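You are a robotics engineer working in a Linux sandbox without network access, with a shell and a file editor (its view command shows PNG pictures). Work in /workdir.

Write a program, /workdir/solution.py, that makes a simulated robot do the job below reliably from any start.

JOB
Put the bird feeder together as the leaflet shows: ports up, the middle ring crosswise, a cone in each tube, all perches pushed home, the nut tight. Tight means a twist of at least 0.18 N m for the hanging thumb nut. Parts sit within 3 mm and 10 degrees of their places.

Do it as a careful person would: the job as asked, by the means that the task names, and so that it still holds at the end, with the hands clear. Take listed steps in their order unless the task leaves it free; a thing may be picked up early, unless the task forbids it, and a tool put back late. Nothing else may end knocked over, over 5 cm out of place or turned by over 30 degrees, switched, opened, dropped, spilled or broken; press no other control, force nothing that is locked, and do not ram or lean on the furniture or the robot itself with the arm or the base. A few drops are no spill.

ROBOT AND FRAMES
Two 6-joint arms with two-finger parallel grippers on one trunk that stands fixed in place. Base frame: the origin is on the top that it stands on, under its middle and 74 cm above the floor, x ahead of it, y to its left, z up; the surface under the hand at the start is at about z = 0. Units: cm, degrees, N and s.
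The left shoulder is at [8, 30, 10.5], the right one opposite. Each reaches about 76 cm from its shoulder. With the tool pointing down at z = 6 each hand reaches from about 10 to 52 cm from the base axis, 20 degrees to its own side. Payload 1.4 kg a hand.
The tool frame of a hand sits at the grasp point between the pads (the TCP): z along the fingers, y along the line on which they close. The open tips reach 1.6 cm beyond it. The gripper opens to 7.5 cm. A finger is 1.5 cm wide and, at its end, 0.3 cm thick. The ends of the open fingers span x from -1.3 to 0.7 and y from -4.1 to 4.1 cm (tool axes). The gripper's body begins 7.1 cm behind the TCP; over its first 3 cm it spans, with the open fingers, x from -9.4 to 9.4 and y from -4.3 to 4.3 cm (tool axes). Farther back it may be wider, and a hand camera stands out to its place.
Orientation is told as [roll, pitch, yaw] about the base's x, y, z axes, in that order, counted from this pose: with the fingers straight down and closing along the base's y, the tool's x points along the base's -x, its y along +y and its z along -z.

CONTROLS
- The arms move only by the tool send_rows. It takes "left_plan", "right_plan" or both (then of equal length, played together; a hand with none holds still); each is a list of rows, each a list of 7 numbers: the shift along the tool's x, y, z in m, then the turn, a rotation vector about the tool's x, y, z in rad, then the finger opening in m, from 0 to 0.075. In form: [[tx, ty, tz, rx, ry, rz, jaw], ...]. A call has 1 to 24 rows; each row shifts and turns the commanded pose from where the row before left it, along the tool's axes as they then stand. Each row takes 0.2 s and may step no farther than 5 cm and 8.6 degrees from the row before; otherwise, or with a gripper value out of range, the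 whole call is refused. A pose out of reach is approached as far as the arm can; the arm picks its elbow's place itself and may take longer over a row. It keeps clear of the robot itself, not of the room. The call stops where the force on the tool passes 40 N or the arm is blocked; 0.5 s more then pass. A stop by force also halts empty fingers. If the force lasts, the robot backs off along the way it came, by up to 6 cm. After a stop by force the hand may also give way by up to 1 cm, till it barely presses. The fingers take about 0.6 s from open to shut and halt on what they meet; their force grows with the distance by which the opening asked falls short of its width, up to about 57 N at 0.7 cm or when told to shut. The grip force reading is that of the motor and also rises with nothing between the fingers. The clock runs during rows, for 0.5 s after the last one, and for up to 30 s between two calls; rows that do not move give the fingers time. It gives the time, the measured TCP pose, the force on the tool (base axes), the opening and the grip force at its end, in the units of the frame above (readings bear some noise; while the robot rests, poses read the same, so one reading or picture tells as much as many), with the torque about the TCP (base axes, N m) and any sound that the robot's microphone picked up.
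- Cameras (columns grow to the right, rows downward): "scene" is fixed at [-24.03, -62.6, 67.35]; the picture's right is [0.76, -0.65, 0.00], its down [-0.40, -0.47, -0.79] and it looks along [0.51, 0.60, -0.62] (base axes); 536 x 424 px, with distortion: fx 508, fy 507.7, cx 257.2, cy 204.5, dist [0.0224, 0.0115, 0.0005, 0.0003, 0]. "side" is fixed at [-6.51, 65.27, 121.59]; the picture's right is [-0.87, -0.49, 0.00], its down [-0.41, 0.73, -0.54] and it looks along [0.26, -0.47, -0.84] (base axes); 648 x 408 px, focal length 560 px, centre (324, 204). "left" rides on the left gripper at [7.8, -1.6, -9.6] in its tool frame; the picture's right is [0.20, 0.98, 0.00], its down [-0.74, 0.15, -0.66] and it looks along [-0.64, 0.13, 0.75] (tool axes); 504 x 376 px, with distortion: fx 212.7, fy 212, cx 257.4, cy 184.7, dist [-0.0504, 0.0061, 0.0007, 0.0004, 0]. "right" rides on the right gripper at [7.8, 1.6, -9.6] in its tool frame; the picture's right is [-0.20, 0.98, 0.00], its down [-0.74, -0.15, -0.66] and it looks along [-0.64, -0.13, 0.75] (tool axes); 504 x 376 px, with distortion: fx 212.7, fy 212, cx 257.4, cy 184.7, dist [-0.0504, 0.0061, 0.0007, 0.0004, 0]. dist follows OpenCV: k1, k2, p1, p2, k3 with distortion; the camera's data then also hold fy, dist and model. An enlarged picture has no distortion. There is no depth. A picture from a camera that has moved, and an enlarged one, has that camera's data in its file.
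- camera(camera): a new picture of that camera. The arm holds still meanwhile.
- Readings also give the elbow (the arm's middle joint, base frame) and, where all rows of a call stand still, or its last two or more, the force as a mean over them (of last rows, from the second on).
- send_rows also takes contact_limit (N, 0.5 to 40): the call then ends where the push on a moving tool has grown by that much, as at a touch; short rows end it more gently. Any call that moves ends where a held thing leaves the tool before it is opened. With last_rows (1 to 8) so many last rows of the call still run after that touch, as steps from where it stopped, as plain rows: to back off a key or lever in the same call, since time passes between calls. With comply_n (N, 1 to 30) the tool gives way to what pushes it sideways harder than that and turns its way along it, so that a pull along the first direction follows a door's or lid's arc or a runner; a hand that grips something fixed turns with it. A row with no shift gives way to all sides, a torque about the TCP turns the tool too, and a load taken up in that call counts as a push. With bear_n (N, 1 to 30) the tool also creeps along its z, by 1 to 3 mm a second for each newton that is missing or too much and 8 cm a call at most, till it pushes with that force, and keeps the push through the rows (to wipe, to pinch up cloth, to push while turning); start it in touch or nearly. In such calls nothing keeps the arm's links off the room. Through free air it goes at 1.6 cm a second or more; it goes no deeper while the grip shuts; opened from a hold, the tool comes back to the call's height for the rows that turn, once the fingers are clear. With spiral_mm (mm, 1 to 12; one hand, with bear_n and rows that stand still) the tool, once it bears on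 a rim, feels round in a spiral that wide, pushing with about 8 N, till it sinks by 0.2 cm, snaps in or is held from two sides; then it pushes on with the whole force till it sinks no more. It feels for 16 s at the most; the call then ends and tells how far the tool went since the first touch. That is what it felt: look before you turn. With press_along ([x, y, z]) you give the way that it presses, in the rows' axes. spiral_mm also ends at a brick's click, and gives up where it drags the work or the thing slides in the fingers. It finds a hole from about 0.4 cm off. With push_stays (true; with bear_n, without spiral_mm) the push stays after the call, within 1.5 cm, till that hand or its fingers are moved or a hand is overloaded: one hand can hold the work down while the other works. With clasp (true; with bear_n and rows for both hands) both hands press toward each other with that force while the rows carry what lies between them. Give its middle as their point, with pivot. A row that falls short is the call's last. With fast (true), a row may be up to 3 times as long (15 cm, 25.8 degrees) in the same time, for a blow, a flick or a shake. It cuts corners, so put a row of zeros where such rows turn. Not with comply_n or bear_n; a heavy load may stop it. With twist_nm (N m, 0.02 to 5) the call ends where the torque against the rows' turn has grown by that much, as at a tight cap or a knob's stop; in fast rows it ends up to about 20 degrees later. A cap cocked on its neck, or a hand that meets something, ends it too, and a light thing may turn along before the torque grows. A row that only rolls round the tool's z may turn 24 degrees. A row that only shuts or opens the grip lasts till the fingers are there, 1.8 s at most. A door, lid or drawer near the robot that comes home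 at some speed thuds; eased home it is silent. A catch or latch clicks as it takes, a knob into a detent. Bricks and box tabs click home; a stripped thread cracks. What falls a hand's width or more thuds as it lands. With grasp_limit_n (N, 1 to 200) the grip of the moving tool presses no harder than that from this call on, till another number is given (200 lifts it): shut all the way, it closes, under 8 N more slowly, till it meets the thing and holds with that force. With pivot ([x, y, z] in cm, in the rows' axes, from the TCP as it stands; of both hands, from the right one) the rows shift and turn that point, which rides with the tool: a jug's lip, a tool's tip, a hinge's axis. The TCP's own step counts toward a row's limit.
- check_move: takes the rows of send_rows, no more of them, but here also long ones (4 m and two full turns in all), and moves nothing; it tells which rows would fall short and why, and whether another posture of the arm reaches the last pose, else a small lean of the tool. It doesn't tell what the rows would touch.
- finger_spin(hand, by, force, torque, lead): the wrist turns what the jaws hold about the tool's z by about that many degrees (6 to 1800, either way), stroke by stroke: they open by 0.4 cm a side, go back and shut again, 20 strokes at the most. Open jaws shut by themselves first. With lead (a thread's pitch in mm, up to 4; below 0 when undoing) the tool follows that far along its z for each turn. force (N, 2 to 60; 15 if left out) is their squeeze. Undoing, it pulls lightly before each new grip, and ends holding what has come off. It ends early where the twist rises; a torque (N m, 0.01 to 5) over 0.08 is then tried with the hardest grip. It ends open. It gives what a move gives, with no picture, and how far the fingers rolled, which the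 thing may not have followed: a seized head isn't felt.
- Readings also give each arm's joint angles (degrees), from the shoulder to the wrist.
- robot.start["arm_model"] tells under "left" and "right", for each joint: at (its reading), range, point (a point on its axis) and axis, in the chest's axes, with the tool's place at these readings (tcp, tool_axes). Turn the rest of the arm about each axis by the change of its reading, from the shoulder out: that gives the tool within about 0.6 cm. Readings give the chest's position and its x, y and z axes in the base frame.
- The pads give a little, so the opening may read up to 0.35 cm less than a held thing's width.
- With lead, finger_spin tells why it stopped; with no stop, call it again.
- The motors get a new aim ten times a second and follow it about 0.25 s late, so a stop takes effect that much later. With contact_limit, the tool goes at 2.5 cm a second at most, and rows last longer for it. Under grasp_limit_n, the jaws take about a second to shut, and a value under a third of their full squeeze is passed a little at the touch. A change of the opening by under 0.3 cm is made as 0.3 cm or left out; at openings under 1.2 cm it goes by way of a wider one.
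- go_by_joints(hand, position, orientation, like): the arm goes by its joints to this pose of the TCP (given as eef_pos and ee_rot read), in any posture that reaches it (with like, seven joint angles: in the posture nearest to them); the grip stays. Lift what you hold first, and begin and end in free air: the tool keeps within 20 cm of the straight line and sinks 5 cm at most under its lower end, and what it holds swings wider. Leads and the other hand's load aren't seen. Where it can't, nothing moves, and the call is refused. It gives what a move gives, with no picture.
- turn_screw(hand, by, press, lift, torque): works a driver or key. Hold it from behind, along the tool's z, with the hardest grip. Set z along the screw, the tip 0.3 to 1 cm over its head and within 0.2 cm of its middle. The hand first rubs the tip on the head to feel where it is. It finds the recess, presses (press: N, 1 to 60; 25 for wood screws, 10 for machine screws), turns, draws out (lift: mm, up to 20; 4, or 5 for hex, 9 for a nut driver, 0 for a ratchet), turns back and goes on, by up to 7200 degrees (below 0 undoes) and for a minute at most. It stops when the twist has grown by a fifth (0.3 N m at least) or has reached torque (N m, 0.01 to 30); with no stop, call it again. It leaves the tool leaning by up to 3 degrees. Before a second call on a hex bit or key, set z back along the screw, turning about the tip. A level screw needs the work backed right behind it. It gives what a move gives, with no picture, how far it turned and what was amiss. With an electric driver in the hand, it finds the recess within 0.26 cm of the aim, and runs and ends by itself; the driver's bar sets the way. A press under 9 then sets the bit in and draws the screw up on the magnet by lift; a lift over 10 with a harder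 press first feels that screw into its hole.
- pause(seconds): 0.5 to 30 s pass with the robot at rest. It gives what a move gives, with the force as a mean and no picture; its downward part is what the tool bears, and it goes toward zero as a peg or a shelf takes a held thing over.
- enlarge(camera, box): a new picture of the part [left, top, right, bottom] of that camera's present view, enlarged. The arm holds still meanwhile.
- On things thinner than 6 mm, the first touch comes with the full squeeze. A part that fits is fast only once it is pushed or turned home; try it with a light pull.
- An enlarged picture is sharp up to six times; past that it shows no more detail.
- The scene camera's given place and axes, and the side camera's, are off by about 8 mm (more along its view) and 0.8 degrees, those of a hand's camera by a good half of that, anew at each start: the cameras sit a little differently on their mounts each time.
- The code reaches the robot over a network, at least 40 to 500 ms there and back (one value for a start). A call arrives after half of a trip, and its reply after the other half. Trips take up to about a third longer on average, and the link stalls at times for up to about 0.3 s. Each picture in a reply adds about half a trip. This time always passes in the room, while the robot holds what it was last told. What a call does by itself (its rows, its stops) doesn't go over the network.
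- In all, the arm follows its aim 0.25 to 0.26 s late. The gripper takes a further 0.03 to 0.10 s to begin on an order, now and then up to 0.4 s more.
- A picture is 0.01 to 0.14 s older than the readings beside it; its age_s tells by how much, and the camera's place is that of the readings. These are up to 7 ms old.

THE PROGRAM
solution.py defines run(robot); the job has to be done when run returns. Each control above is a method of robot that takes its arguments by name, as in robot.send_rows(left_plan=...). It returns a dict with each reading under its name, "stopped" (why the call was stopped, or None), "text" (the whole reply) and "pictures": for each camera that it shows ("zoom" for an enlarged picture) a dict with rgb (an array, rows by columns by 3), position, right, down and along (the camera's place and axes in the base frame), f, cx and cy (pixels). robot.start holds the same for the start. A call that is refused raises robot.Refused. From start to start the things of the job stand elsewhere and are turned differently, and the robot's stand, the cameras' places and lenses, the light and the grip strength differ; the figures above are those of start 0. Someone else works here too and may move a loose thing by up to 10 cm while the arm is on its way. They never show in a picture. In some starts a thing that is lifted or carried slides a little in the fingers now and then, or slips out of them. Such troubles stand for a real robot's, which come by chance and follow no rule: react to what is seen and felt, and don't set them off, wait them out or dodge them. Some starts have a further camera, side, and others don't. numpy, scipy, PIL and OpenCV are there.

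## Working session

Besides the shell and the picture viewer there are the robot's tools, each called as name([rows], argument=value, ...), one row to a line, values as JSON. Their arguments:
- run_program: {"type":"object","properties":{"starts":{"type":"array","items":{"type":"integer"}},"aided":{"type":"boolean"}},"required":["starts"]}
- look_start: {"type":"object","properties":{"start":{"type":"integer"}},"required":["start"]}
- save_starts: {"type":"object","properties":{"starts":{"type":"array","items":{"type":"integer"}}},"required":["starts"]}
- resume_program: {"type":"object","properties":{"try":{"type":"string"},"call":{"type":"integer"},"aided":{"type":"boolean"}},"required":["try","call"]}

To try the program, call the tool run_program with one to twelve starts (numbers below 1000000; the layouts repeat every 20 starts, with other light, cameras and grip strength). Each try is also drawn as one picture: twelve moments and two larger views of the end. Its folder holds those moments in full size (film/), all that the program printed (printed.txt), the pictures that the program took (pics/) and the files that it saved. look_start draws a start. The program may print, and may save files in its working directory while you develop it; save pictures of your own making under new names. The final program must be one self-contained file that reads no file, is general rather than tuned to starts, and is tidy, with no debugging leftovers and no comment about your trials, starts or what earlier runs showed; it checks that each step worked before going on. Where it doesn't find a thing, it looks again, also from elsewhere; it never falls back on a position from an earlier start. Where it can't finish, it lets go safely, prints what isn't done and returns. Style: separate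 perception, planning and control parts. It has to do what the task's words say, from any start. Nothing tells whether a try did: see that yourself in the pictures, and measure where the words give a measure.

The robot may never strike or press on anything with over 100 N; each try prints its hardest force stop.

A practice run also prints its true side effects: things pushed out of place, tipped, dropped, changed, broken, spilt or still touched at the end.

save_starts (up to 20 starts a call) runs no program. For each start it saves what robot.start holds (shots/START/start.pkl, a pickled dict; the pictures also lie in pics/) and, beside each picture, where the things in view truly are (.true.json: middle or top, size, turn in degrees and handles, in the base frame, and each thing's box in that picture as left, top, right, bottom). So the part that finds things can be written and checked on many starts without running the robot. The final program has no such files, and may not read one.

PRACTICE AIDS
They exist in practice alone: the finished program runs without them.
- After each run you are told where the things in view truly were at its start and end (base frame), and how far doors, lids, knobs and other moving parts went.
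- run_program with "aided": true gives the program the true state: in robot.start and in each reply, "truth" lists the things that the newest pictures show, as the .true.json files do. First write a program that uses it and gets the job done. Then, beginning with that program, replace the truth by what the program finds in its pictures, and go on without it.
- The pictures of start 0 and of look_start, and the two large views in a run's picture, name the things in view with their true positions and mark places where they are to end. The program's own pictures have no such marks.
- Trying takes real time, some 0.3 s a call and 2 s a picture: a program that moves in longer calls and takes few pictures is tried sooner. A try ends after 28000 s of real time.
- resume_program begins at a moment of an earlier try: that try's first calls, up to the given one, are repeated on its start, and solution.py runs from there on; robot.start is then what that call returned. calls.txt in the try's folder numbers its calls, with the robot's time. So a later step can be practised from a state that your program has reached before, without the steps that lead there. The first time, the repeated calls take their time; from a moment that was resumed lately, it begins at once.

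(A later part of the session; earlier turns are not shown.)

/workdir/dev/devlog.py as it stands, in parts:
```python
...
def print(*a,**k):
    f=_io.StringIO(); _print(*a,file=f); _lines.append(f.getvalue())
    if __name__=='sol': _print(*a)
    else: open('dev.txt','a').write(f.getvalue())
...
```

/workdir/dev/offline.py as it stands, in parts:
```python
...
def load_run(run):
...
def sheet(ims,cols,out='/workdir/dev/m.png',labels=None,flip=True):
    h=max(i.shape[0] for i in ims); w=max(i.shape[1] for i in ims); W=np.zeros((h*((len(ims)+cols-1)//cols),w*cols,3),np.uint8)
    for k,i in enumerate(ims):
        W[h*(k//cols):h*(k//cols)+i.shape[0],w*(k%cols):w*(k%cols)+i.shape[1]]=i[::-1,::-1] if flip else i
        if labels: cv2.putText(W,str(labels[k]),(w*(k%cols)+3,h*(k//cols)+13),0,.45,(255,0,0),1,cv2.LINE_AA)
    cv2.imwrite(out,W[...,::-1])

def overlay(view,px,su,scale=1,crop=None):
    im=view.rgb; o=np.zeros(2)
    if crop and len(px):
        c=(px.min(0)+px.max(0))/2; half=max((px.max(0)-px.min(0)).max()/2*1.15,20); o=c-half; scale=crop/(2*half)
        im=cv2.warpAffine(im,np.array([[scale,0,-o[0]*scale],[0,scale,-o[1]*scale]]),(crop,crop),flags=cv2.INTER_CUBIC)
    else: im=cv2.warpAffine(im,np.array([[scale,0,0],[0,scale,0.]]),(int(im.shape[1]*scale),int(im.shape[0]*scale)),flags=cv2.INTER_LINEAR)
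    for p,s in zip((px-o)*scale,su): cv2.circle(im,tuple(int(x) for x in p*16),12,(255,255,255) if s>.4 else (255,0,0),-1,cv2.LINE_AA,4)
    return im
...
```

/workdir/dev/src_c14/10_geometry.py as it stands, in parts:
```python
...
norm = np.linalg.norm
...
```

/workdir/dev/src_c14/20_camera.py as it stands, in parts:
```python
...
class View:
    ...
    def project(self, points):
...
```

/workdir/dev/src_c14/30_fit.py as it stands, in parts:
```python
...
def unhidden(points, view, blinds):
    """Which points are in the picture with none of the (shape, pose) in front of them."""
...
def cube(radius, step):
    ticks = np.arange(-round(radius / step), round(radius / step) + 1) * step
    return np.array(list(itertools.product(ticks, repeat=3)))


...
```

View /workdir/runs/041_start170/film.png

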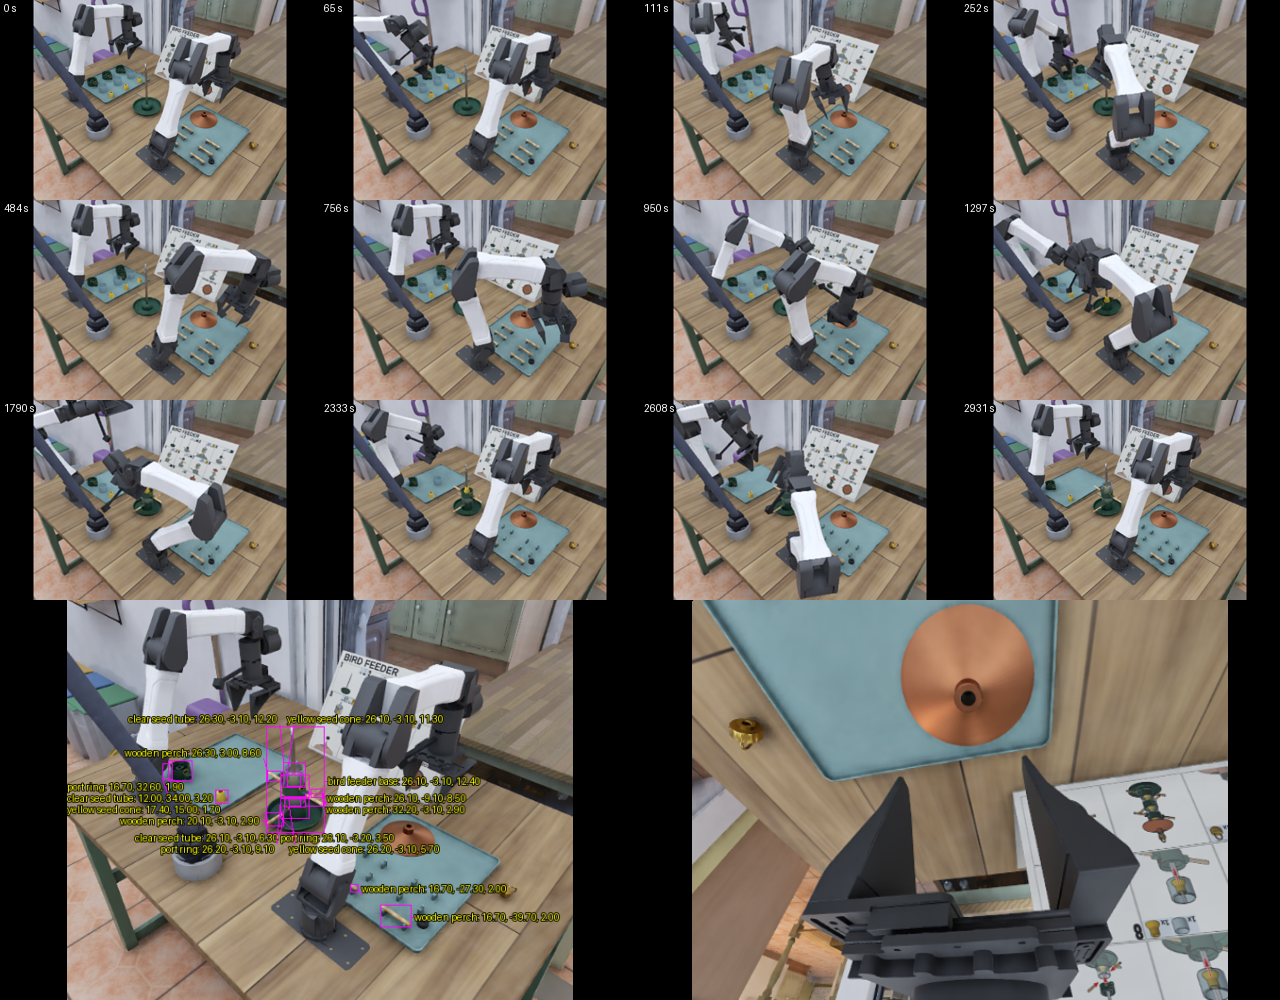

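```bash
cd /workdir; sed -n '377,560p' runs/041_start170/dev.txt | cut -c1-200
```

```text
== call 1155 step7 t=1771 real 3746
   ways 37 0.98 right 48
   handiest right 0.46 48
   climb sidestep [1.66 1.55 1.56 1.55] [-0. -0. -0. -0.  0.  0.]
   lying tube [ 0.11 -0.05  0.16  0.09  0.09  1.73] 0.56/0.99
   held tube [-0.07 -0.01 -0.02  1.16 -1.63  0.35] 0.62/0.99 4.78
   climb lookout [0.7 0.7 0.7 0.7] [ -4.   3.  -5.   4.  60.   2. -35.  32.]
   stack [ 0.15  0.62 -0.66  0.53  0.37  1.13] 0.54
   held tube [ 0.36  0.01 -0.02 -0.42  3.45  0.16] 0.65/0.98 4.78
   palm 2.02
      relate [ 0.36  0.12 -0.84] 1.35 [0.63 0.58] [ 0.    0.01 -0.01  0.02  0.46 -0.07]
   rel [ 0.44  0.32 24.98] [0.61 0.12]
      relate [-0.12  0.48 -0.96] 1.33 [0.58 0.6 ] [-0.   -0.01 -0.   -0.07  0.08  0.12]
   rel [-0.39  0.42 25.  ] [ 0.18 -0.04]
      relate [ 0.    0.36 -0.84] 1.33 [0.59 0.55] [ 0.    0.01 -0.    0.02  0.07 -0.12]
   rel [ 0.11 -0.07 25.06] [0.17 0.02]
      relate [-0.12  0.48 -0.96] 1.41 [0.61 0.67] [-0.01 -0.02 -0.01 -0.2   0.23  0.02]
   rel [-0.16  0.03 24.28] [0.22 0.38]
      relate [-0.12  0.72  0.  ] 1.08 [0.35 0.39] [-0.08 -0.08 -0.33 -0.76  0.13 -0.23]
   rel [-0.22  0.1  11.86] [0.16 0.69]
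      relate [ 0.24  0.48 -0.96] 1.1 [0.61 0.19] [ 0.05  0.03 -0.   -0.06  0.53  0.54]
!! 1216 the tube and the rod aren't to be seen together
== call 1216 trouble t=1866 real 3930
   climb sidestep [1.69 1.65 1.61 1.73] [ 0.  0. -0. -0. -0. -0.]
   [1224] right stopped in row 1 (right hand): the held thing left the tool; the commanded pose is now the measured one
!! 1225 the right arm was stopped: stopped in row 1 (right hand): the held thing left the tool; the commanded pose is now the measured one
== call 1225 trouble t=1880 real 3953
   climb lookout [ 0.25  0.7  -1.83  0.28] [ 1.  7.  0.  1. 57. 17. 35. 29.]
   climb lookout [0.7  0.65 0.7  0.64] [ -7.   5.   5.  -4.  50.  -4. -35.  32.]
   climb lookout [0.7 0.7 0.7 0.7] [-5.  2.  2.  5. 48. 10. 15. 29.]
   climb lookout [0.7 0.7 0.7 0.7] [-1.  1. -2. 45. 45.  9. 28. 27.]
   stack [-0.13 -0.68  0.04  0.11  0.27 -0.77] 0.45
   yaw [26.05 -3.57  0.04] 0.45 []
   climb lookout [0.7 0.7 0.7 0.7] [ -3.   3.   7.  -2.  70.  12. -31.  25.]
   stack [-0.1   0.04 -0.34  0.62  0.58 -0.53] 0.66
   stack [ 0.07  0.01  0.13  0.39 -0.12 -0.32] 0.66
   seated [-0.35  0.37 -0.14] [-1.08  0.74] 0 0.15
   seated [-0.22  0.51 -0.3 ] [ -0.83 -15.56] 0 0.27
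   climb lookout [0.7 0.7 0.7 0.7] [  2.   3.   5. -36.  64.  11.  33.  17.]
   climb lookout [0.7 0.7 0.7 0.7] [ -8.  -4.  -3. -67.  34. -25.  -2.  28.]
   stack [ 0.01  0.08 -0.32  0.67  0.51 -0.48] 0.67
   stack [ 0.06 -0.08 -0.03  0.03 -0.24 -0.22] 0.66
   stack [ 0.08  0.03  0.14  0.43 -0.16 -0.25] 0.63
   stack [-0.09  0.16  0.31  0.56  0.07 -0.39] 0.66
   seated [-0.26  0.25 -0.13] [-2.02  1.46] 0 0.15
   seated [ 0.25  0.89 -0.23] [ -0.02 -15.32] 0 0.22
   lying roof [ 0.05  0.04 -0.2   0.06  0.14 -0.38] 0.84/0.89
   lying ring [ 0.05  0.06  0.13  0.21 -0.06 -0.33] 0.58/0.91
   perch? 0.01 0.0
   perch? 0.03 0.41
   lying cone [ 0.01 -0.06 -0.04  0.03 -0.11  0.34] 0.78/0.65
   lying perch [ 0.11  0.07 -0.1   0.15 -0.03 -0.14] 0.85/0.84
   lying perch [ 0.05  0.16 -0.05  0.05 -0.   -0.5 ] 0.82/0.85
   lying nut [-0.01  0.02  0.01  0.04  0.05 -0.02] 0.51/0.80
   lying washer [ 0.06  0.02 -0.16  0.11 -0.02  0.84] 0.70/0.63
   lying tube [-0.07  0.05 -0.23  0.04 -0.17  3.03] 0.62/1.00
  seek tube 0.24/1.00(16.3 35.5 2.13) 0.16/1.00(21.8 -45.1 2.16) 0.15/1.00(37.1 11.1 2.50)
  seek tube 0.78/0.99(6.2 -60.3 2.39) 0.71/0.99(10.0 -60.8 2.37) 0.46/1.00(27.7 -18.8 2.36)
   lost []
   ways 37 0.98 right 48
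   handiest right 0.98 48
   lying tube [-1.2   0.03 -1.03  0.   -0.03  5.68] 0.34/0.99
!! 1428 the tube isn't where it was
== call 1428 trouble t=2190 real 4495
   climb lookout [0.7 0.7 0.7 0.7] [  6.  -8.   1. -10.  30.  -9.  37.  31.]
   climb lookout [0.7 0.7 0.7 0.7] [  2.  -0.  -5. -10.  41.  -8. -24.  32.]
   climb lookout [0.7 0.7 0.7 0.7] [ -5.  -5.  -3. -46.  37. -23. -13.  26.]
   climb lookout [0.7 0.7 0.7 0.7] [-8.  0. -6. 73. 13. 25. 17. 25.]
   stack [ 0.09  0.    0.1  -0.01  0.16 -0.38] 0.58
   yaw [26.14 -3.57  0.1 ] 0.58 []
   stack [ 0.03  0.03  0.06  0.29  0.17 -0.09] 0.71
   stack [-0.12  0.01  0.19  0.43  0.03  0.12] 0.59
   seated [-0.28  0.15  0.45] [ 1.18 -0.87] 0 0.19
   seated [-0.43 -0.78  2.3 ] [-0.03 15.06] 0 0.2
   climb lookout [0.7 0.7 0.7 0.7] [  3.   4.  -6. -46.  36.  -4.  28.  31.]
   climb lookout [0.7 0.7 0.7 0.7] [ -5.   5.   6. -24.  66.  -3.  23.  21.]
   stack [ 0.03  0.03  0.09  0.25  0.14 -0.04] 0.70
   stack [ 0.08 -0.08  0.03 -0.12 -0.11 -0.19] 0.66
   stack [-0.02 -0.05  0.18  0.49  0.13 -0.03] 0.58
   stack [-0.18 -0.02  0.18  0.47  0.12 -0.48] 0.69
   seated [-0.24 -0.15  0.49] [1.47 0.26] -1 0.19
   seated [-0.28  0.09  0.16] [ 0.5  -7.75] 1 0.19
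   lying roof [-0.12 -0.04 -0.26 -0.04 -0.19 -0.13] 0.82/0.93
   lying ring [ 0.03 -0.05  0.14  0.01 -0.05 -0.18] 0.55/0.86
   perch? 0.01 0.0
   perch? 0.04 0.5
   lying cone [ 0.06 -0.02 -0.2   0.12 -0.07  0.1 ] 0.82/0.66
   lying perch [-0.04 -0.03 -0.03 -0.02 -0.01  0.09] 0.84/0.90
   lying perch [-0.06 -0.05 -0.03 -0.02 -0.   -0.04] 0.84/0.86
   lying nut [-0.08  0.05  0.17 -0.1  -0.1  -0.01] 0.54/0.75
   lying washer [-0.09 -0.01  0.06  0.02 -0.05 -0.1 ] 0.77/0.73
   lying tube [ 0.12 -0.05 -0.09  0.06  0.14 -1.56] 0.57/1.00
  seek tube 0.23/1.00(16.3 35.9 2.41) 0.18/1.00(16.7 16.9 2.27) 0.16/1.00(43.0 -22.5 2.37)
  seek tube 0.33/0.99(30.6 53.8 2.59) 0.27/1.00(29.0 6.7 2.53) 0.17/0.00(7.0 49.9 2.54)
   lost ['tube']
   ways 37 0.96 right 42
   handiest right 0.52 42
   climb sidestep [1.72 1.62 1.72 1.68] [-0. -0.  0. -0.  0.  0.]
   climb sidestep [1.86 1.91 1.8  1.66] [-0. -0. -0.  0.  0.  0.]
   lying tube [ 0.07 -0.1   0.09  0.29 -0.05 -2.53] 0.67/0.99
   held tube [-0.06 -0.   -0.17  0.95 -0.58  0.87] 0.72/0.98 4.8
   climb lookout [0.7  0.7  0.7  0.68] [ 2. -1. -6. 25. 48. 14. 15. 30.]
   stack [0.05 0.09 0.06 0.06 0.38 0.19] 0.60
   held tube [-0.04 -0.03  0.01  0.44 -0.71 -0.41] 0.58/0.98 4.8
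   palm 1.29
      relate [0.12 0.24 0.  ] 1.39 [0.59 0.69] [-0.02 -0.02 -0.02 -0.5   0.66 -0.28]
   rel [-0.01  0.1  25.67] [0.93 0.7 ]
      relate [0.12 0.24 0.  ] 1.46 [0.57 0.68] [-0.01 -0.   -0.01 -0.18  0.23 -0.51]
   rel [-0.04 -0.02 25.1 ] [0.5  0.29]
      relate [0.12 0.12 0.  ] 1.47 [0.54 0.68] [ 0.   -0.   -0.01  0.13  0.25  0.24]
   rel [ 0.05 -0.14 24.  ] [0.43 0.12]
      relate [0.12 0.24 0.  ] 1.54 [0.6  0.62] [-0.03  0.    0.    0.37 -0.15 -0.41]
   rel [-0.05 -0.02 11.32] [-0.02 -0.35]
      relate [0.   0.24 0.  ] 1.43 [0.64 0.61] [-0.03 -0.01 -0.02 -0.1   0.37 -0.01]
   rel [-0.06 -0.04 10.96] [0.38 0.32]
   stack [ 0.03  0.02  0.07 -0.02  0.17  0.03] 0.56
   stack [-0.07 -0.04  0.04  0.35  0.15 -0.63] 0.62
   stack [-0.08 -0.05  0.13  0.62 -0.05 -0.81] 0.60
   seated [ 0.14 -0.1   0.35] [0.31 1.32] -3 0.56
   seated [ 0.17 -0.36  0.2 ] [-0.55  6.  ] 0 0.38
   TRUE []
== call 1685 step8 t=2557 real 5024
   fetch left 0.64
   lying ring [-0.29  0.03  0.12  0.05  0.04 -0.38] 0.62/0.90
   [1693] left stopped in row 3 (left hand): the force on the tool passed its limit at 53 N (the readings are from after the stop); the commanded pose is now the measured one
!! 1694 the left arm was stopped: stopped in row 3 (left hand): the force on the tool passed its limit at 53 N (the readings are from after the stop); the commanded pose is now the measured one
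== call 1694 trouble t=2580 real 5054
   climb lookout [0.7 0.7 0.7 0.7] [ -7.   6.  -4. -69.  59. -24. -36.  26.]
   climb lookout [0.7 0.7 0.7 0.7] [ -1.  -0.   3. -29.  31. -22. -29.  29.]
   climb lookout [0.7  0.69 0.7  0.7 ] [-3.  0.  9. 13. 69. 12. 40. 25.]
   climb lookout [0.7  0.7  0.7  0.69] [  0.  -4.   2.  24.  62. -10.  26.  25.]
   stack [-0.17 -0.18 -0.    0.08  0.2  -0.45] 0.54
   yaw [26.05 -3.64 -0.  ] 0.54 []
   fetch left 0.7
   lying ring [-0.26 -0.13  0.07 -0.03  0.05  0.37] 0.67/0.90
   [1735] left stopped in row 3 (left hand): the force on the tool passed its limit at 50 N (the readings are from after the stop); the commanded pose is now the measured one
!! 1736 the left arm was stopped: stopped in row 3 (left hand): the force on the tool passed its limit at 50 N (the readings are from after the stop); the commanded pose is now the measured one
== call 1736 trouble t=2639 real 5137
   climb lookout [0.7 0.7 0.7 0.7] [ -0.   2.   0. -49.  53. -21.  -6.  29.]
   climb lookout [0.7  0.7  0.68 0.68] [-5.  4. -1. 22. 53.  5. 13. 29.]
   climb lookout [0.7 0.7 0.7 0.7] [  3.  -7.   4. -31.  40. -25.  26.  29.]
   climb lookout [0.7 0.7 0.7 0.7] [ -5.   1. -10.  44.  10.  20. -28.  28.]
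   stack [ 0.02  0.12  0.05  0.05  0.12 -0.19] 0.57
   yaw [26.07 -3.53  0.05] 0.57 []
   fetch left 0.67
   lying ring [-0.61 -0.52 -0.04 -0.01  0.03  0.2 ] 0.63/0.93
   [1777] left stopped in row 3 (left hand): the force on the tool passed its limit at 54 N (the readings are from after the stop); the commanded pose is now the measured one
!! 1778 the left arm was stopped: stopped in row 3 (left hand): the force on the tool passed its limit at 54 N (the readings are from after the stop); the commanded pose is now the measured one
== call 1778 trouble t=2718 real 5251
   climb lookout [0.69 0.69 0.7  0.7 ] [ -3.   7.  -3. -42.  15. -19.  36.  24.]
   climb lookout [0.7 0.7 0.7 0.7] [  4.   6.  -4.   0.  44. -13.  -3.  28.]
   climb lookout [0.7  0.7  0.7  0.69] [-5.  0. -5.  4. 30. -2. 35. 32.]
   climb lookout [0.7 0.7 0.7 0.7] [ -4.  -1.  -2. -11.  29. -21. -32.  25.]
   stack [ 0.04 -0.06  0.15  0.14  0.2  -0.19] 0.56
   yaw [26.12 -3.59  0.15] 0.56 []
   fetch left 0.55
   lying ring [-0.38 -0.53  0.03  0.08  0.01  0.5 ] 0.67/0.93
   [1820] left stopped in row 3 (left hand): the force on the tool passed its limit at 61 N (the readings are from after the stop); the commanded pose is now the measured one
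!! 1821 the left arm was stopped: stopped in row 3 (left hand): the force on the tool passed its limit at 61 N (the readings are from after the stop); the commanded pose is now the measured one
== call 1821 trouble t=2794 real 5360
   climb lookout [0.7 0.7 0.7 0.7] [  1.   6.  -6. -15.  40.   9.   9.  29.]
   climb lookout [0.7 0.7 0.7 0.7] [ -7.  -5.   2.  -6.  61.   7. -36.  24.]
   climb lookout [0.7 0.7 0.7 0.7] [ -8.  -5.  -3. -51.  40. -14. -38.  26.]
   climb lookout [0.7 0.7 0.7 0.7] [  6.  -1.   3.  31.  30.  21. -12.  25.]
   stack [-0.06  0.06  0.13  0.15  0.04  0.06] 0.57
   yaw [26.05 -3.53  0.13] 0.57 []
   fetch left 0.44
   lying ring [-1.38 -0.91  0.03  0.    0.03  0.45] 0.72/0.92
   [1862] left stopped in row 3 (left hand): the force on the tool passed its limit at 49 N (the readings are from after the stop); the commanded pose is now the measured one
!! 1863 the left arm was stopped: stopped in row 3 (left hand): the force on the tool passed its limit at 49 N (the readings are from after the stop); the commanded pose is now the measured one
== call 1863 trouble t=2861 real 5451
   climb lookout [0.7 0.7 0.7 0.7] [ 1.  6.  1.  1. 53. 14. 40. 30.]
   climb lookout [0.7 0.7 0.7 0.7] [ -6.   5.   2.  10.  30.  13. -37.  25.]
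   climb lookout [0.7 0.7 0.7 0.7] [-2.  7. -2. 12. 48.  1. 37. 28.]
   climb lookout [0.7 0.7 0.7 0.7] [  1.   1.  -6.  33.  38.  18. -14.  32.]
   stack [-0.   -0.09  0.    0.25  0.29  0.04] 0.54
   yaw [26.05 -3.61  0.  ] 0.54 []
   fetch left 0.14
   lying ring [-0.01  0.05 -0.04  0.02 -0.05  0.11] 0.69/0.91
   [1896] left stopped in row 3 (left hand): the force on the tool passed its limit at 64 N (the readings are from after the stop); the commanded pose is now the measured one
!! 1897 the left arm was stopped: stopped in row 3 (left hand): the force on the tool passed its limit at 64 N (the readings are from after the stop); the commanded pose is now the measured one
== call 1897 trouble t=2913 real 5512
!! GAVE UP the left arm was stopped: stopped in row 3 (left hand): the force on the tool passed its limit at 64 N (the readings are from after the stop); the commanded pose is now the measured one
END step 8
```

```bash
cd /workdir; sed -n '1684,1697p;1733,1738p' runs/041_start170/calls.txt | cut -c1-260; cat src/50_space.py
```

```text
1684 2556.7 s send_rows
1685 2556.9 s enlarge
1686 2561.8 s send_rows
1687 2570.2 s send_rows
1688 2571.9 s send_rows
1689 2573.9 s send_rows
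1690 2575.4 s send_rows
1691 2575.6 s enlarge
1692 2577.0 s send_rows
1693 2578.6 s send_rows
1694 2579.5 s send_rows
1695 2580.5 s send_rows
1696 2581.4 s send_rows
1697 2588.9 s send_rows
1733 2635.5 s enlarge
1734 2636.9 s send_rows
1735 2638.2 s send_rows
1736 2639.1 s send_rows
1737 2640.1 s send_rows
1738 2641.0 s send_rows

# ======================================================================================
# Planning: free space and paths
# ======================================================================================

def balls(points, radius):
    spheres = np.full((np.size(points) // 3, 4), float(radius))
    spheres[:, :3] = points
    return spheres


def rod_of_balls(start, end, count, radius):
    return balls(start + np.arange(count)[:, None] / (count - 1) * (end - start), radius)


FINGER_BALLS = balls(np.r_[FINGERS[1].marks[::5], FINGERS[1].sample(30)], 0.15)
PALM_BALLS = np.r_[
    balls(np.linspace((-8.9, -3.8, -6.7), (-8.9, 3.8, -6.7), 13), 0.5),
    balls(list(itertools.product((-7.9, -4.4, -0.9), (-2.8, 0, 2.8), [-8.0])), 1.8),
    balls(np.linspace((-4.4, 0, -11), (-4.4, 0, -18), 3), 3.2),
    balls([(-8, 0, -10.5)], 1.8)]
PLATE = np.array(list(itertools.product((-2, 2), (-9, -6, 6, 9), [-5.8])))


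class Body:
    """An arm in one posture, as balls: where it truly is, or where its motors' readings put it."""

    def __init__(self, arm, q, opening=OPEN, told=False):
        links = arm.motors.links(arm.motors.readings(q)) if told else arm.chain.links(q)
        self.tool, (foot, shoulder, elbow, wrist, cross, _), axes = links
        self.outreach = (transform(self.tool, WRIST_AT) - foot)[:2] @ unit((shoulder - foot)[:2])
        camera = arm.mount[:3, 3]
        finger = FINGER_BALLS + [0, opening / 2, 0, 0]
        gripper = np.vstack([finger, finger * [1, -1, 1, 1], PALM_BALLS, balls(camera, 1.6),
                             balls(camera - (0.4, 0, 1.6), 1.9), rod_of_balls((-1, 0, -11.7), camera, 6, 0.7)])
        gripper[:, :3] = transform(self.tool, gripper[:, :3])
        motor = ((cross - wrist) @ axes[4]) * axes[4]
        self.fingers = gripper[:2 * len(finger)]
        self.hand = np.vstack([self.fingers[::5], gripper[2 * len(finger):], balls(wrist, 5),
                               rod_of_balls(cross + 0.2 * motor, cross + 0.8 * motor, 2, 3.9)])
        self.moving = np.vstack([self.hand, balls(elbow, 6), rod_of_balls(elbow + 3 * Z, wrist, 8, 5)])
        self.upper = np.vstack([balls(foot + PLATE, 3.8 if told else 2), balls([foot - 2 * Z, shoulder - 1.6 * Z], 5.6),
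                                rod_of_balls(shoulder, elbow, 10, 4.6)])
        self.all = np.vstack([self.moving, self.upper])


def gap_between(first, second):
    return (cdist(first[:, :3], second[:, :3]) - first[:, 3:] - second[:, 3]).min()


def arms_gap(arm, q, other_q):
    """How far two arms are apart, in truth and by the readings that the robot itself goes by."""
    return min(gap_between(Body(arm, q, arm.opening, told).all,
                           Body(arm.partner, other_q, arm.partner.opening, told).all) for told in (False, True))


TRUNK_BALLS = np.r_[balls(np.linspace((0, 0, 8), (0, 0, 60), 20), 3), balls((0, 0, 2), 6.5)]
LEVERS = np.array([45, 45, 40, 28, 22, 13])     # about how far a joint moves the hand, per radian
FAR = 5.0


def travel(start, goal):
    return norm((goal - start) * LEVERS)


def screened(points, eye, spheres):
    """Which of the points the balls hide from the eye."""
    rays, centres = points - eye, spheres[:, :3] - eye
    along = np.clip(unit(rays) @ centres.T, 0, norm(rays, axis=1, keepdims=True))
    return np.any(np.sum(centres ** 2, 1) - 2 * along * (unit(rays) @ centres.T) + along ** 2 < spheres[:, 3] ** 2, 1)


class Space:
    """The room that one arm has among the things, and beside the other arm in the given postures."""

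    def __init__(self, arm, scene, without=(), partner=None, berth=0.6):
        self.arm, self.scene, other = arm, scene, arm.partner
        self.berth = berth              # added to the balls that stand for the robot itself
        parts = [part for part in scene.parts if part not in without]
        carriers = (None, other) if partner is None else (None,)
        things = [scene.fixtures] + [part.points for part in parts if part.carrier in carriers]
        if scene.base in parts and scene.unchecked:
            things.append(transform(scene.base.place, scene.unchecked.points))
        self.things = cKDTree(np.concatenate(things))
        self.robot = [np.concatenate([TRUNK_BALLS] + [Body(other, q, other.opening, told).all
                                                      for q in ([other.q] if partner is None else partner)])
                      for told in (False, True)]
        self.load = np.concatenate([np.zeros((0, 3))] + [transform(part.pose, part.kind.points)
                                                         for part in parts if part.carrier is arm])

    def gap(self, spheres):
        """How far the balls are from all things, up to FAR."""
        return self.things.query(spheres[:, :3], distance_upper_bound=2 * FAR + 1)[0] - spheres[:, 3]

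    def gaps(self, q, opening=None):
        """How far the arm and its load are from the robot itself, from the table and from the things."""
        opening = self.arm.opening if opening is None else opening
        body = Body(self.arm, q, opening)
        load = balls(transform(body.tool, self.load[::3]), 0.1)
        own = min(gap_between(np.vstack([body.hand, load]), body.upper),
                  gap_between(np.vstack([body.moving, load]), self.robot[False]))
        if own < FAR + 2:
            told = Body(self.arm, q, opening, True)
            own = min(own + 0.5, gap_between(told.hand, told.upper), gap_between(told.moving, self.robot[True]))
        own = min(own, body.outreach - 1)       # with the wrist over its foot, the arm is at a dead point
        moving = np.vstack([body.moving, body.fingers, load, body.upper[-6:]])
        floor = moving[:, 2] - moving[:, 3] + 0.3
        floor -= self.scene.level(moving) if floor.min() < FAR else 0
        return np.minimum(FAR, (own - self.berth, floor.min(), self.gap(moving).min()))

    def clearance(self, q, opening=None):
        return self.gaps(q, opening).min()

    def advance(self, start, goal, needs):
        """The last posture on the straight way to the goal that keeps the clearance needs(q)."""
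        way, gone, last = max(travel(start, goal), 1e-6), 0, start
        while last is not goal:
            q = start + (goal - start) * gone / way if gone < way else goal
            spare = self.clearance(q) - needs(q)
            if spare < 0:
                break
            last, gone = q, gone + 0.6 + 0.8 * spare
        return last

    def route(self, start, goal, margin):
        """Joint waypoints of a free way to the goal, or None. Grows a tree from either end."""
        ends = [(q, self.clearance(q) - 0.3) for q in (start, goal)]

        def needs(q):
            return min(margin, *(gap + 0.04 * margin * travel(end, q) for end, gap in ends))

        if self.advance(start, goal, needs) is goal:
            return [goal]
        chain, trees = self.arm.chain, [[[start]], [[goal]]]
        for attempt in range(700):
            spot = start + (goal - start) * CHANCE.random()
            spot += CHANCE.normal(size=6) * CHANCE.uniform(2, min(8 + attempt / 6, 35)) / LEVERS
            spot, branches = chain.true(chain.within_limits(chain.readings(spot), 0.05)), {}
            for k in (attempt % 2, 1 - attempt % 2):
                branch = min(trees[k], key=lambda way: travel(way[-1], spot))
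                end = self.advance(branch[-1], spot, needs)
                branches[k] = branch + [end if end is spot else 0.2 * branch[-1] + 0.8 * end]
                if end is not spot and travel(branch[-1], end) < 1.5:
                    break
                trees[k].append(branches[k])
                spot = branches[k][-1]
            if len(branches) == 2 and branches[0][-1] is branches[1][-1]:
                return self.shortened(branches[0] + branches[1][-2::-1], needs)[1:]
        return None

    def shortened(self, way, needs):
        """Cuts the corners of a way, and leaves out the waypoints that aren't needed."""
        for _ in range(12 * len(way)):
            if len(way) < 3:
                break
            k = CHANCE.integers(1, len(way) - 1)
            before, after = way[k - 1], way[k + 1]
            inner = CHANCE.dirichlet((1, 4, 1)) @ way[k - 1:k + 2]
            if self.advance(before, after, needs) is after:
                del way[k]
            elif self.advance(inner, after, needs) is after and self.advance(inner, before, needs) is before:
                way[k] = inner
        return way

    def comfort(self, tool, opening=None, clearance=0.0):
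        """From 0 to 1, how far a pose is from joint limits and from touching; 0 if it won't do."""
        q = self.arm.chain.reach(tool)
        if q is None:
            return 0
        rooms = self.gaps(q, opening) - clearance
        roominess = np.prod(np.minimum((0.3, 0.7, 0.1) + rooms * (0.4, 0.5, 0.6), 1))
        return 0 if rooms.min() < 0 else roominess * np.clip(0.3 + self.arm.chain.margin(q) / 25, 0.1, 1)
```

```bash
cd /workdir; for s in 167 168 169 171 172 173 174 175 176 177 178; do echo "--- $s"; grep "   stroke \|   nut " runs/041_start$s/dev.txt | tail -4 | cut -c1-150; done; cat dev/t126.py; cat dev/at.py
```

```text
--- 167
   nut [38.22  0.09 23.38] [-0.14  0.1 ] 0.69 0.49 gap 0.38
   stroke 1901 True [0. 0. 0.] [ 4.3 -1.9  2.5] [-0.11  0.03 -0.13] []
   nut [38.74  0.27 23.36] [-0.05 -0.11] 0.7 0.52 gap 0.41
   stroke 1915 True [0. 0. 0.] [-2.   4.9  0.6] [-0.11 -0.16 -0.06] []
--- 168
   nut [26.27 -2.91 23.52] [0.52 0.34] 0.66 0.51 gap 0.17
   stroke 1594 True [0. 0. 0.] [-1.8  3.8 -0.1] [-0.26 -0.06 -0.1 ] []
   nut [26.29 -3.06 23.5 ] [0.01 0.39] 0.66 0.52 gap 0.15
   stroke 1608 True [0. 0. 0.] [2.6 3.5 0.4] [ 0.11 -0.06 -0.1 ] []
--- 169
   nut [30.97 -8.34 23.46] [0.45 0.12] 0.62 0.55 gap 0.36
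   stroke 1540 True [0. 0. 0.] [-1.8  4.2  0.1] [-0.18 -0.04 -0.13] []
   nut [30.99 -8.42 23.39] [0.52 0.4 ] 0.74 0.56 gap 0.36
   stroke 1554 True [0. 0. 0.] [-1.6  4.6  0.2] [-0.2  -0.11 -0.07] []
--- 171
   nut [31.09 -6.36 23.47] [0.21 0.4 ] 0.62 0.58 gap 0.17
   stroke 1608 True [0. 0. 0.] [ 5.  -3.   3.3] [-0.04  0.14 -0.14] []
   nut [31.39 -6.34 23.39] [0.21 0.01] 0.68 0.56 gap 0.16
   stroke 1622 True [0. 0. 0.] [-1.2  4.1  0.5] [-0.15 -0.21  0.03] []
--- 172
   nut [31.6  -8.72 23.22] [ 0.25 -0.08] 0.68 0.51 gap 0.31
   stroke 1900 True [0. 0. 0.] [ 6.5 -3.4  2.9] [-0.15  0.17 -0.1 ] []
   nut [31.54 -8.77 23.14] [ 0.37 -0.54] 0.7 0.52 gap 0.31
   stroke 1914 True [0. 0. 0.] [-0.2  4.   0.2] [ 0.07 -0.24  0.04] []
--- 173
   nut [30.31 20.79 23.2 ] [-0.8  -0.19] 0.7 0.66 gap 0.24
   stroke 1812 True [0. 0. 0.] [-2.   2.   0.1] [ 0.02 -0.1  -0.06] []
   nut [30.28 20.9  23.17] [-0.9   0.04] 0.64 0.62 gap 0.26
   stroke 1826 True [0. 0. 0.] [0.3 0.7 2.3] [ 0.   -0.18  0.11] []
--- 174
   nut [28.17 -4.24 23.35] [0.46 0.26] 0.64 0.6 gap 0.24
   stroke 1738 True [0. 0. 0.] [ 3.5 -1.2  2.2] [-0.07  0.18 -0.09] []
   nut [28.22 -4.28 23.28] [0.22 0.43] 0.7 0.56 gap 0.19
   stroke 1752 True [0. 0. 0.] [ 2.4  4.3 -0.8] [ 0.03 -0.18 -0.06] []
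--- 175
   nut [25.84 -3.04 23.35] [-0.09  0.21] 0.72 0.55 gap 0.21
   stroke 1621 True [0. 0. 0.] [2.  3.8 0.2] [ 0.   -0.18  0.01] []
   nut [25.8  -3.12 23.33] [-0.66 -0.07] 0.79 0.63 gap 0.20
   stroke 1635 True [0. 0. 0.] [ 0.9  4.4 -0.1] [-0.05 -0.2  -0.02] []
--- 176
   nut [31.52 -3.48 23.29] [-0.39  0.1 ] 0.74 0.5 gap 0.36
   stroke 1739 True [0. 0. 0.] [-2.7  4.6  0.4] [-0.24 -0.08 -0.03] []
   nut [31.53 -3.47 23.19] [-0.61  0.01] 0.73 0.55 gap 0.33
   stroke 1753 True [0. 0. 0.] [0.9 4.5 0. ] [ 0.02 -0.17 -0.07] []
--- 177
   nut [29.85 -6.44 23.31] [-0.33 -0.02] 0.69 0.6 gap 0.20
   stroke 1576 True [0. 0. 0.] [ 2.7 -3.2  2.8] [ 0.03  0.09 -0.12] []
   nut [29.97 -6.43 23.28] [-0.39  0.29] 0.73 0.61 gap 0.19
   stroke 1590 True [0. 0. 0.] [ 0.   5.9 -0.9] [ 0.02 -0.11  0.01] []
--- 178
   nut [26.54 -3.91 23.39] [0.55 0.87] 0.7 0.53 gap 0.35
   stroke 1563 True [0. 0. 0.] [ 1.9 -0.3  3.9] [-0.14 -0.02 -0.15] []
   nut [26.73 -4.18 23.36] [0.35 0.01] 0.78 0.51 gap 0.41
   stroke 1577 True [0. 0. 0.] [ 1.9  4.7 -0.8] [ 0.09 -0.13  0.03] []
from offline import *
run=sys.argv[1]; L=load_run(run); calls=[int(c) for c in sys.argv[3:]]
V=[v for v in L['views'] if v.call in calls]
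sheet([v.rgb for v in V],int(sys.argv[2]),labels=['%d %s'%(v.call,v.h) for v in V])
"at.py cols size RUN:call[-call] ...: the last fit made at each of these calls"
from offline import *
size=int(sys.argv[2]); ims=[];lab=[]; C={}
for spec in sys.argv[3:]:
    run,calls=spec.split(':'); run=run.replace('_','_start')
    if run not in C: C={run:load_run(run)}
    L=C[run]
    for c in calls.split(','):
        a,b=map(int,(c+'-'+c).split('-')[:2])
        for r in {r['call']:r for r in L['fits'] if a<=r['call']<=b}.values():
            for i,_,px,su in r['views']:
                if i is not None: v=L['views'][i]; ims.append(overlay(v,px,su,scale=size/v.rgb.shape[1])); lab.append(f"{run[9:]} c{v.call} {v.h[0]} "+' '.join('%.2f'%x for x in r['support']))
print(len(ims)); sheet(ims[:24],int(sys.argv[1]),labels=lab)
```

```bash
cd /workdir; cat src/60_arm.py
```

```text
# ======================================================================================
# Control: the arms
# ======================================================================================

MAX_ROWS = 24
FRICTION_LAG = np.radians([0.1, 0.1, 0.07, 0.25, 0.28, 0.3])
NO_PUSH = np.zeros(3), np.eye(4)
PACE = np.array([40, 40, 35, 30, 25, 25])                       # cm of way that a radian counts for


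def eased(count):
    """Fractions of a move that start and end gently."""
    t = np.arange(1, count + 1) / count
    return t if count < 4 else 0.5 * t + 0.25 * (1 - np.cos(np.pi * t))


def take_picture(robot, camera, box):
    """A camera's view, or that box of it enlarged."""
    reply = robot.camera(camera=camera) if box is None else robot.enlarge(camera=camera, box=box)
    DEV.last = reply  # DEV
    return View(reply["pictures"][camera if box is None else "zoom"])


def play(paths, rest=0, **options):
    """Leads each arm through its true joint angles, then rests; tells if a wanted touch ended it."""
    aims = {arm: arm.aims_for(path, 3 if options.get("fast") else 1) for arm, path in paths.items()}
    count = max(map(len, aims.values())) - 1 + rest
    aims = {arm: poses + poses[-1:] * (count + 1 - len(poses)) for arm, poses in aims.items()}
    lead = next(iter(aims))
    for first in range(0, count, MAX_ROWS):
        legs = {arm: poses[first:first + MAX_ROWS + 1] for arm, poses in aims.items()}
        plans = {arm.name + "_plan": arm.rows_for(leg) for arm, leg in legs.items()}
        try:
            reply = lead.robot.send_rows(**plans, **options)
        except lead.robot.Refused as refusal:
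            for arm in legs:
                arm.q_goal = arm.q
            raise Trouble(f"a move was refused: {refusal}") from refusal
        lead.read(reply)
        lead.partner.read(reply)
        stop = reply["stopped"] or ("out of reach" if "out of reach" in reply["text"] else None)
        for arm, leg in legs.items():
            arm.aim = leg[-1]
            if reply["stopped"] or f"{arm.name} hand out of reach" in reply["text"]:
                arm.halted(leg, reply["text"])
        DEV.move(lead, plans, options, reply)  # DEV
        if stop and "twist_nm" in options and ("torque" in stop or "twist" in stop):
            return True
        for arm in (lead, lead.partner):
            if stop and f"({arm.name} hand): the held thing left" in stop and arm.jaw < OPEN:
                arm.set_jaw(OPEN)
        if stop:
            raise Trouble(f"the {lead.name} arm was stopped: {stop}")
    return False


class Arm:
    """Moves one arm in true poses, by way of what its motors have to read for them."""

    def __init__(self, robot, name):
        start = robot.start
        self.robot, self.name = robot, name
        self.motors = Chain(start["arm_model"][name], start["chest position"])
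        self.chain = copy.copy(self.motors)
        self.partner = None
        self.read(start)
        self.aim = self.told            # the commanded pose, as the motors tell poses
        self.home = self.q_goal = self.q
        self.lead = np.zeros(6)         # how far the command runs ahead, against friction
        self.push = NO_PUSH             # the force that it exerts, and where on the tool
        self.jaw = OPEN
        self.lens = View(start["pictures"][name])
        self.greys = []                 # the colours in which its camera has shown the fingers
        self.camera = self.mount = inverse(self.told) @ self.lens.pose

    def read(self, reply):
        angles = Rotation.from_euler("xyz", reply[self.name + "_ee_rot"], degrees=True)
        self.told = make_pose(angles.as_matrix(), reply[self.name + "_eef_pos"]) @ FINGERS_DOWN
        self.q_told = np.radians(reply[self.name + "_joint angles"])[JOINTS]
        self.q_told = self.joints_for(self.told)
        self.width = reply[self.name + "_gripper_width"]
        self.force = np.array(reply.get(self.name + "_mean force", reply[self.name + "_force"]))
        self.torque = np.array(reply[self.name + "_wrist_torque"])

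    def joints_for(self, told):
        q = self.motors.solve(told, self.q_told)
        return self.q_told if q is None else q

    def told_for(self, q):
        return self.motors.forward(self.motors.within_limits(self.motors.readings(q, 5), 0.02))

    @property
    def q(self):
        return self.motors.true(self.q_told)

    @property
    def place(self):
        return self.chain.forward(self.q)

    @property
    def goal(self):
        return self.chain.forward(self.q_goal)

    @property
    def calibrated(self):
        return self.motors.offsets.any()

    @property
    def foot(self):
        return self.chain.points[0]

    @property
    def opening(self):
        return max(self.width, self.jaw)

    @property
    def lag(self):
        """How far something keeps the hand from its goal."""
        return self.place[:3, 3] - self.goal[:3, 3]

    def grips(self, part):
        return self.jaw == 0 and -0.45 < self.width - part.kind.width < 0.16

    def adopt(self, offsets, camera, drift):
        """Takes on a calibration."""
        readings = self.motors.readings(self.q_goal, 5)
        self.motors.offsets, self.camera, self.motors.drift = offsets, camera, drift
        self.chain, self.q_goal = copy.copy(self.motors), self.motors.true(readings)

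    def prospect(self, tool, opening=OPEN):
        """The view, without a picture of its own, that the camera would have from that pose."""
        view = copy.copy(self.lens)
        view.pose, view.blinds = tool @ self.camera, hand_shapes(tool, opening)
        return view

    def look(self, points=None):
        """A picture of the hand's camera, enlarged to frame the points if there are any."""
        view = take_picture(self.robot, self.name, None if points is None else self.prospect(self.place).frame(points))
        view.q, view.hand, view.width = self.q_told, self.name, self.width
        self.locate(view)
        view.blinds += hand_shapes(self.partner.place, self.partner.width)
        if points is None:
            self.greys.append(view.finger_colour)
        view.gain = FINGER_GREY / np.median(self.greys, axis=0)
        DEV.view(self, view, DEV.last)  # DEV
        return view

    def locate(self, view):
        tool = self.chain.forward(self.motors.true(view.q))
        view.pose, view.blinds = tool @ self.camera, hand_shapes(tool, view.width)

    def aims_for(self, path, stride):
        """The commanded poses, from the present one on, that lead through the joint angles."""
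        aims, before, (force, rider) = [self.aim], self.q, self.push
        for q in path:
            share = np.clip((q - before) / np.radians(0.1), -1, 1)
            self.lead = self.lead * (1 - np.abs(share)) + FRICTION_LAG * share
            self.q_goal = before = q
            step = difference(self.told_for(q + self.lead + self.chain.strain(q, force, rider)), aims[-1])
            pieces = int(max(norm(step[:3]) / 4.8, norm(step[3:]) / np.radians(8.3)) / stride) + 1
            aims += [nudged(aims[-1], step * (k + 1) / pieces) for k in range(pieces)]
        return aims

    def rows_for(self, aims):
        steps = [inverse(a) @ b for a, b in zip(aims, aims[1:])]
        return [np.r_[step[:3, 3] / 100, rotation_vector(step[:3, :3]), self.jaw / 100].round(9).tolist()
                for step in steps]

    def halted(self, leg, text):
        """Finds the commanded pose again after a stop on the way through these aims."""
        self.aim, self.q_goal = self.told, self.q
        self.lead, self.push = np.zeros(6), NO_PUSH
        if "on the row's line" in text:
            line = [nudged(a, t * difference(b, a)) for a, b in zip(leg, leg[1:])
                    for t in np.linspace(0, 1, 20)]
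            self.aim = min(line, key=lambda aim: norm(difference(aim, self.told) / doubt(1, 10)))

    def sweep(self, waypoints, speed=22, rest=1):
        """Goes by the joints through the waypoints, at about that many cm a second."""
        path, q = [], self.q_goal
        for goal in waypoints:
            way = np.abs((goal - q) * PACE).max()
            path += [q + (goal - q) * t for t in eased(int(way / (0.2 * speed)) + 1)]
            q = goal
        return play({self: path}, rest)

    def path_through(self, poses):
        q, path = self.q_goal, []
        for pose in poses:
            solved = self.chain.solve(pose, q)
            q = q if solved is None else solved
            path.append(q)
        return path

    def line(self, goal, speed=8, rest=0, **options):
        """Goes straight to a pose, at about that many cm a second."""
        start, step = self.goal, difference(goal, self.goal)
        count = int(max(norm(step[:3]), 20 * norm(step[3:])) / (0.2 * speed)) + 1
        return play({self: self.path_through(nudged(start, step * t) for t in eased(count))}, rest, **options)

    def swing(self, spot, degrees, speed=35, **options):
        """Goes round the vertical through the spot, at about that many degrees a second."""
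        start = shift(-spot) @ self.goal
        poses = [shift(spot) @ turn(Z, degrees * t) @ start for t in eased(int(abs(degrees) / (0.2 * speed)) + 1)]
        return play({self: self.path_through(poses)}, **options)

    def anchor(self):
        """In free air the hand rests near its commanded pose; takes that up anew, and says so, if it doesn't."""
        astray = norm(difference(self.aim, self.told) / doubt(1.5, 3)) > 1
        if astray:
            print("   ASTRAY", DEV.calls, self.name, difference(self.aim, self.told) / doubt(1, 1))  # DEV
            self.aim, self.q_goal, self.lead = self.told, self.q, np.zeros(6)
        return astray

    def trim(self):
        """After a move through free air: learns from how far the arm has ended off its goal."""
        miss = difference(self.told, self.told_for(self.q_goal))
        if self.anchor():
            return np.inf
        self.aim = nudged(self.aim, miss * np.repeat([0.4, 0.2], 3))
        return norm(miss[:3])

    def settle(self, goal, within=0.15, tries=3):
        """Goes straight to a pose in free air, and again while it ends too far off."""
        free = self.force[2]
        for _ in range(tries):
            self.line(goal, 6)
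            if self.force[2] > free + 13 and self.lag[2] > 0.35:
                raise Trouble(f"the {self.name} hand has come down on something")
            if self.trim() < within:
                break

    def touch_down(self, goal):
        """Comes down to a pose in small steps, or till something bears the hand."""
        self.line(shift(0.8 * Z) @ goal, 5)
        free = self.force[2]
        for height in (0.5, 0.25, 0.05, -0.1):
            self.line(shift(height * Z) @ goal)
            print("   down", height, round(self.force[2] - free, 1), self.lag)  # DEV
            if self.force[2] > free + 6:
                break

    @contextmanager
    def backing_out(self):
        """Takes the hand straight back to where it is now if there is trouble."""
        start = self.goal
        try:
            yield
        except Trouble:
            self.push = self.partner.push = NO_PUSH
            with suppress(Trouble):
                self.line(start, 4)
            raise

    def exert(self, force, point):
        """From the next move on, the hand pushes with that force at that point."""
        self.push = force, shift(transform(inverse(self.goal), point))

    def strength(self, way, point):
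        """The most force that it can exert that way at the point, as its command may lead only so far."""
        strain = self.chain.strain(self.q_goal, way, shift(transform(inverse(self.goal), point)))
        lead = difference(self.chain.forward(self.q_goal + strain), self.goal)
        return min(10.5 / norm(lead[:3]), np.radians(22.5) / norm(lead[3:]))

    def bear_down(self, forces, point):
        """Presses down at the point with one of the forces after the other."""
        for force in forces:
            self.exert(-force * Z, point)
            play({self: [self.q_goal]})

    def set_jaw(self, opening, **options):
        self.jaw = min(OPEN, opening)
        return play({self: []}, 1, **options)
```

```bash
cd /workdir/dev; cat > t143.py <<'E'
"t143.py RUN: last nut view and last whole view of each start"
from offline import *
ims=[];lab=[]
for r in sorted(glob.glob('/workdir/runs/%s_*'%sys.argv[1])):
    L=load_run(r); V=L['views']
    for v in V[-2:]:
        ims.append(cv2.resize(v.rgb,(300,224))); lab.append(r[-3:]+' %d'%v.call)
sheet(ims,6,labels=lab)
E
PYTHONPATH=.:$PYTHONPATH python3 t143.py 041
```

```text
(no output)
```

View /workdir/dev/m.png

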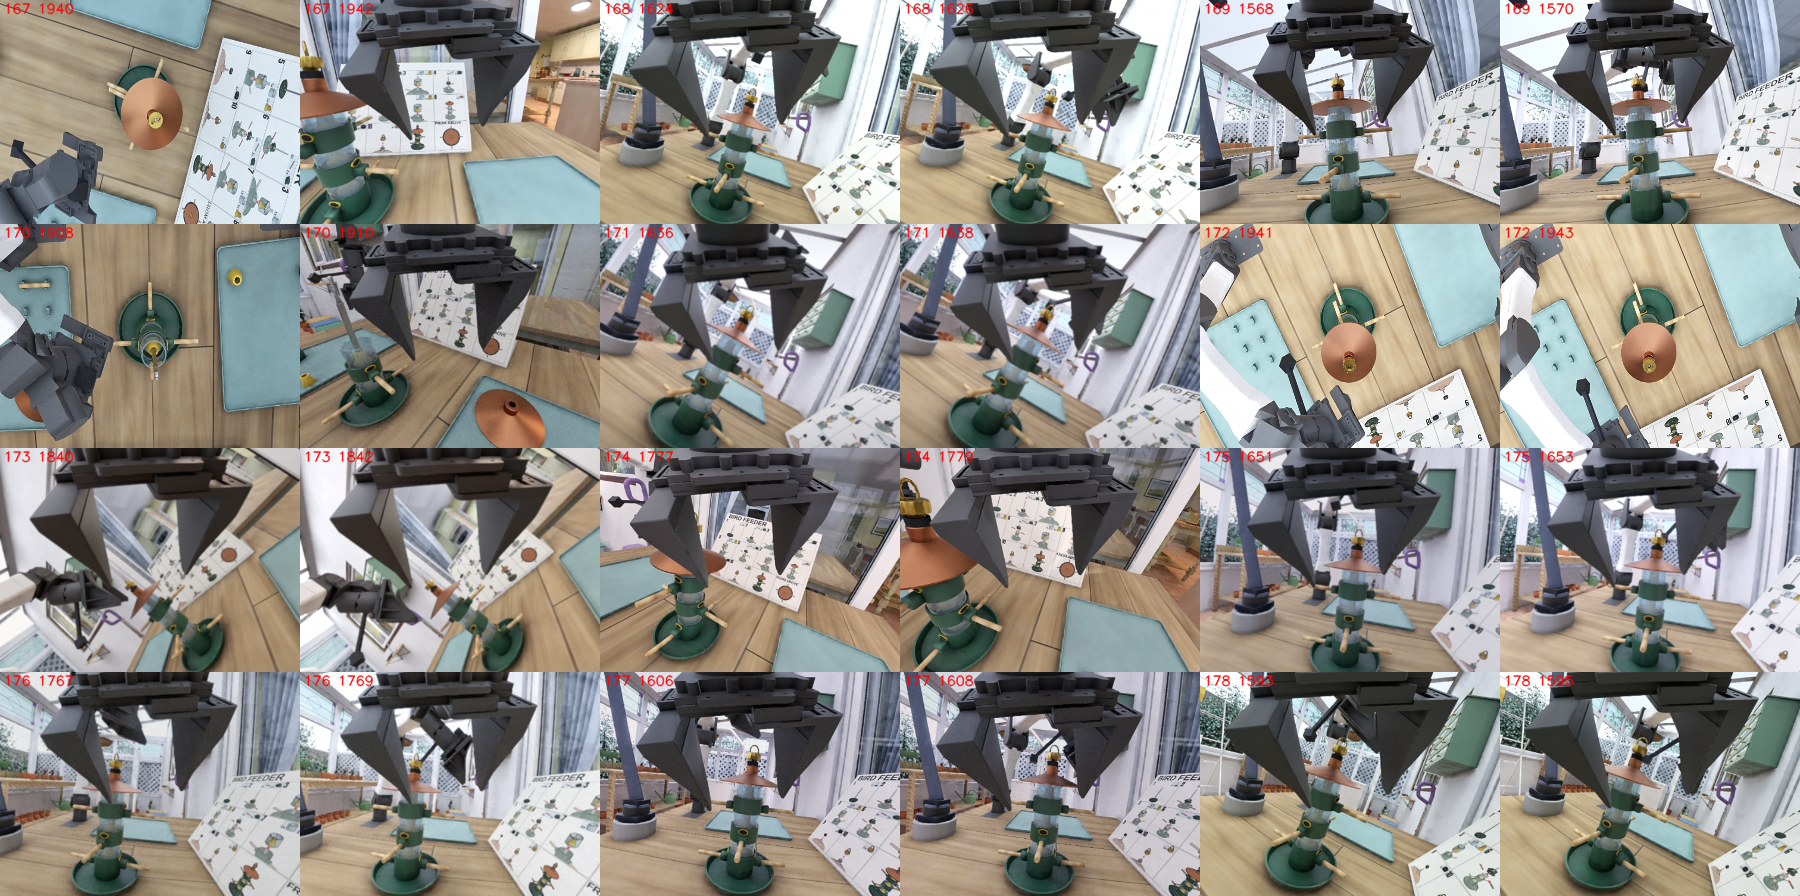

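```bash
cd /workdir/dev; cat > t144.py <<'E'
from offline import *
L=load_run('041_start170'); V=[v for v in L['views'] if 1225<=v.call<=1700]
P=np.array([14.5,35.5,2.5]); ims=[];lab=[]
for v in V:
    if v.h in('left','right') and unhidden(P[None],v,v.blinds)[0] and norm(v.eye-P)/v.focal[0]<0.2:
        px=v.project(P+cube(6,6))
        ims.append(overlay(v,px,np.ones(len(px)),crop=260)); lab.append('%d %s %.0f'%(v.call,v.h,norm(v.eye-P)))
print(len(ims)); sheet(ims[:24],6,labels=lab,flip=False)
E
PYTHONPATH=.:$PYTHONPATH python3 t144.py
```

```text
17
```

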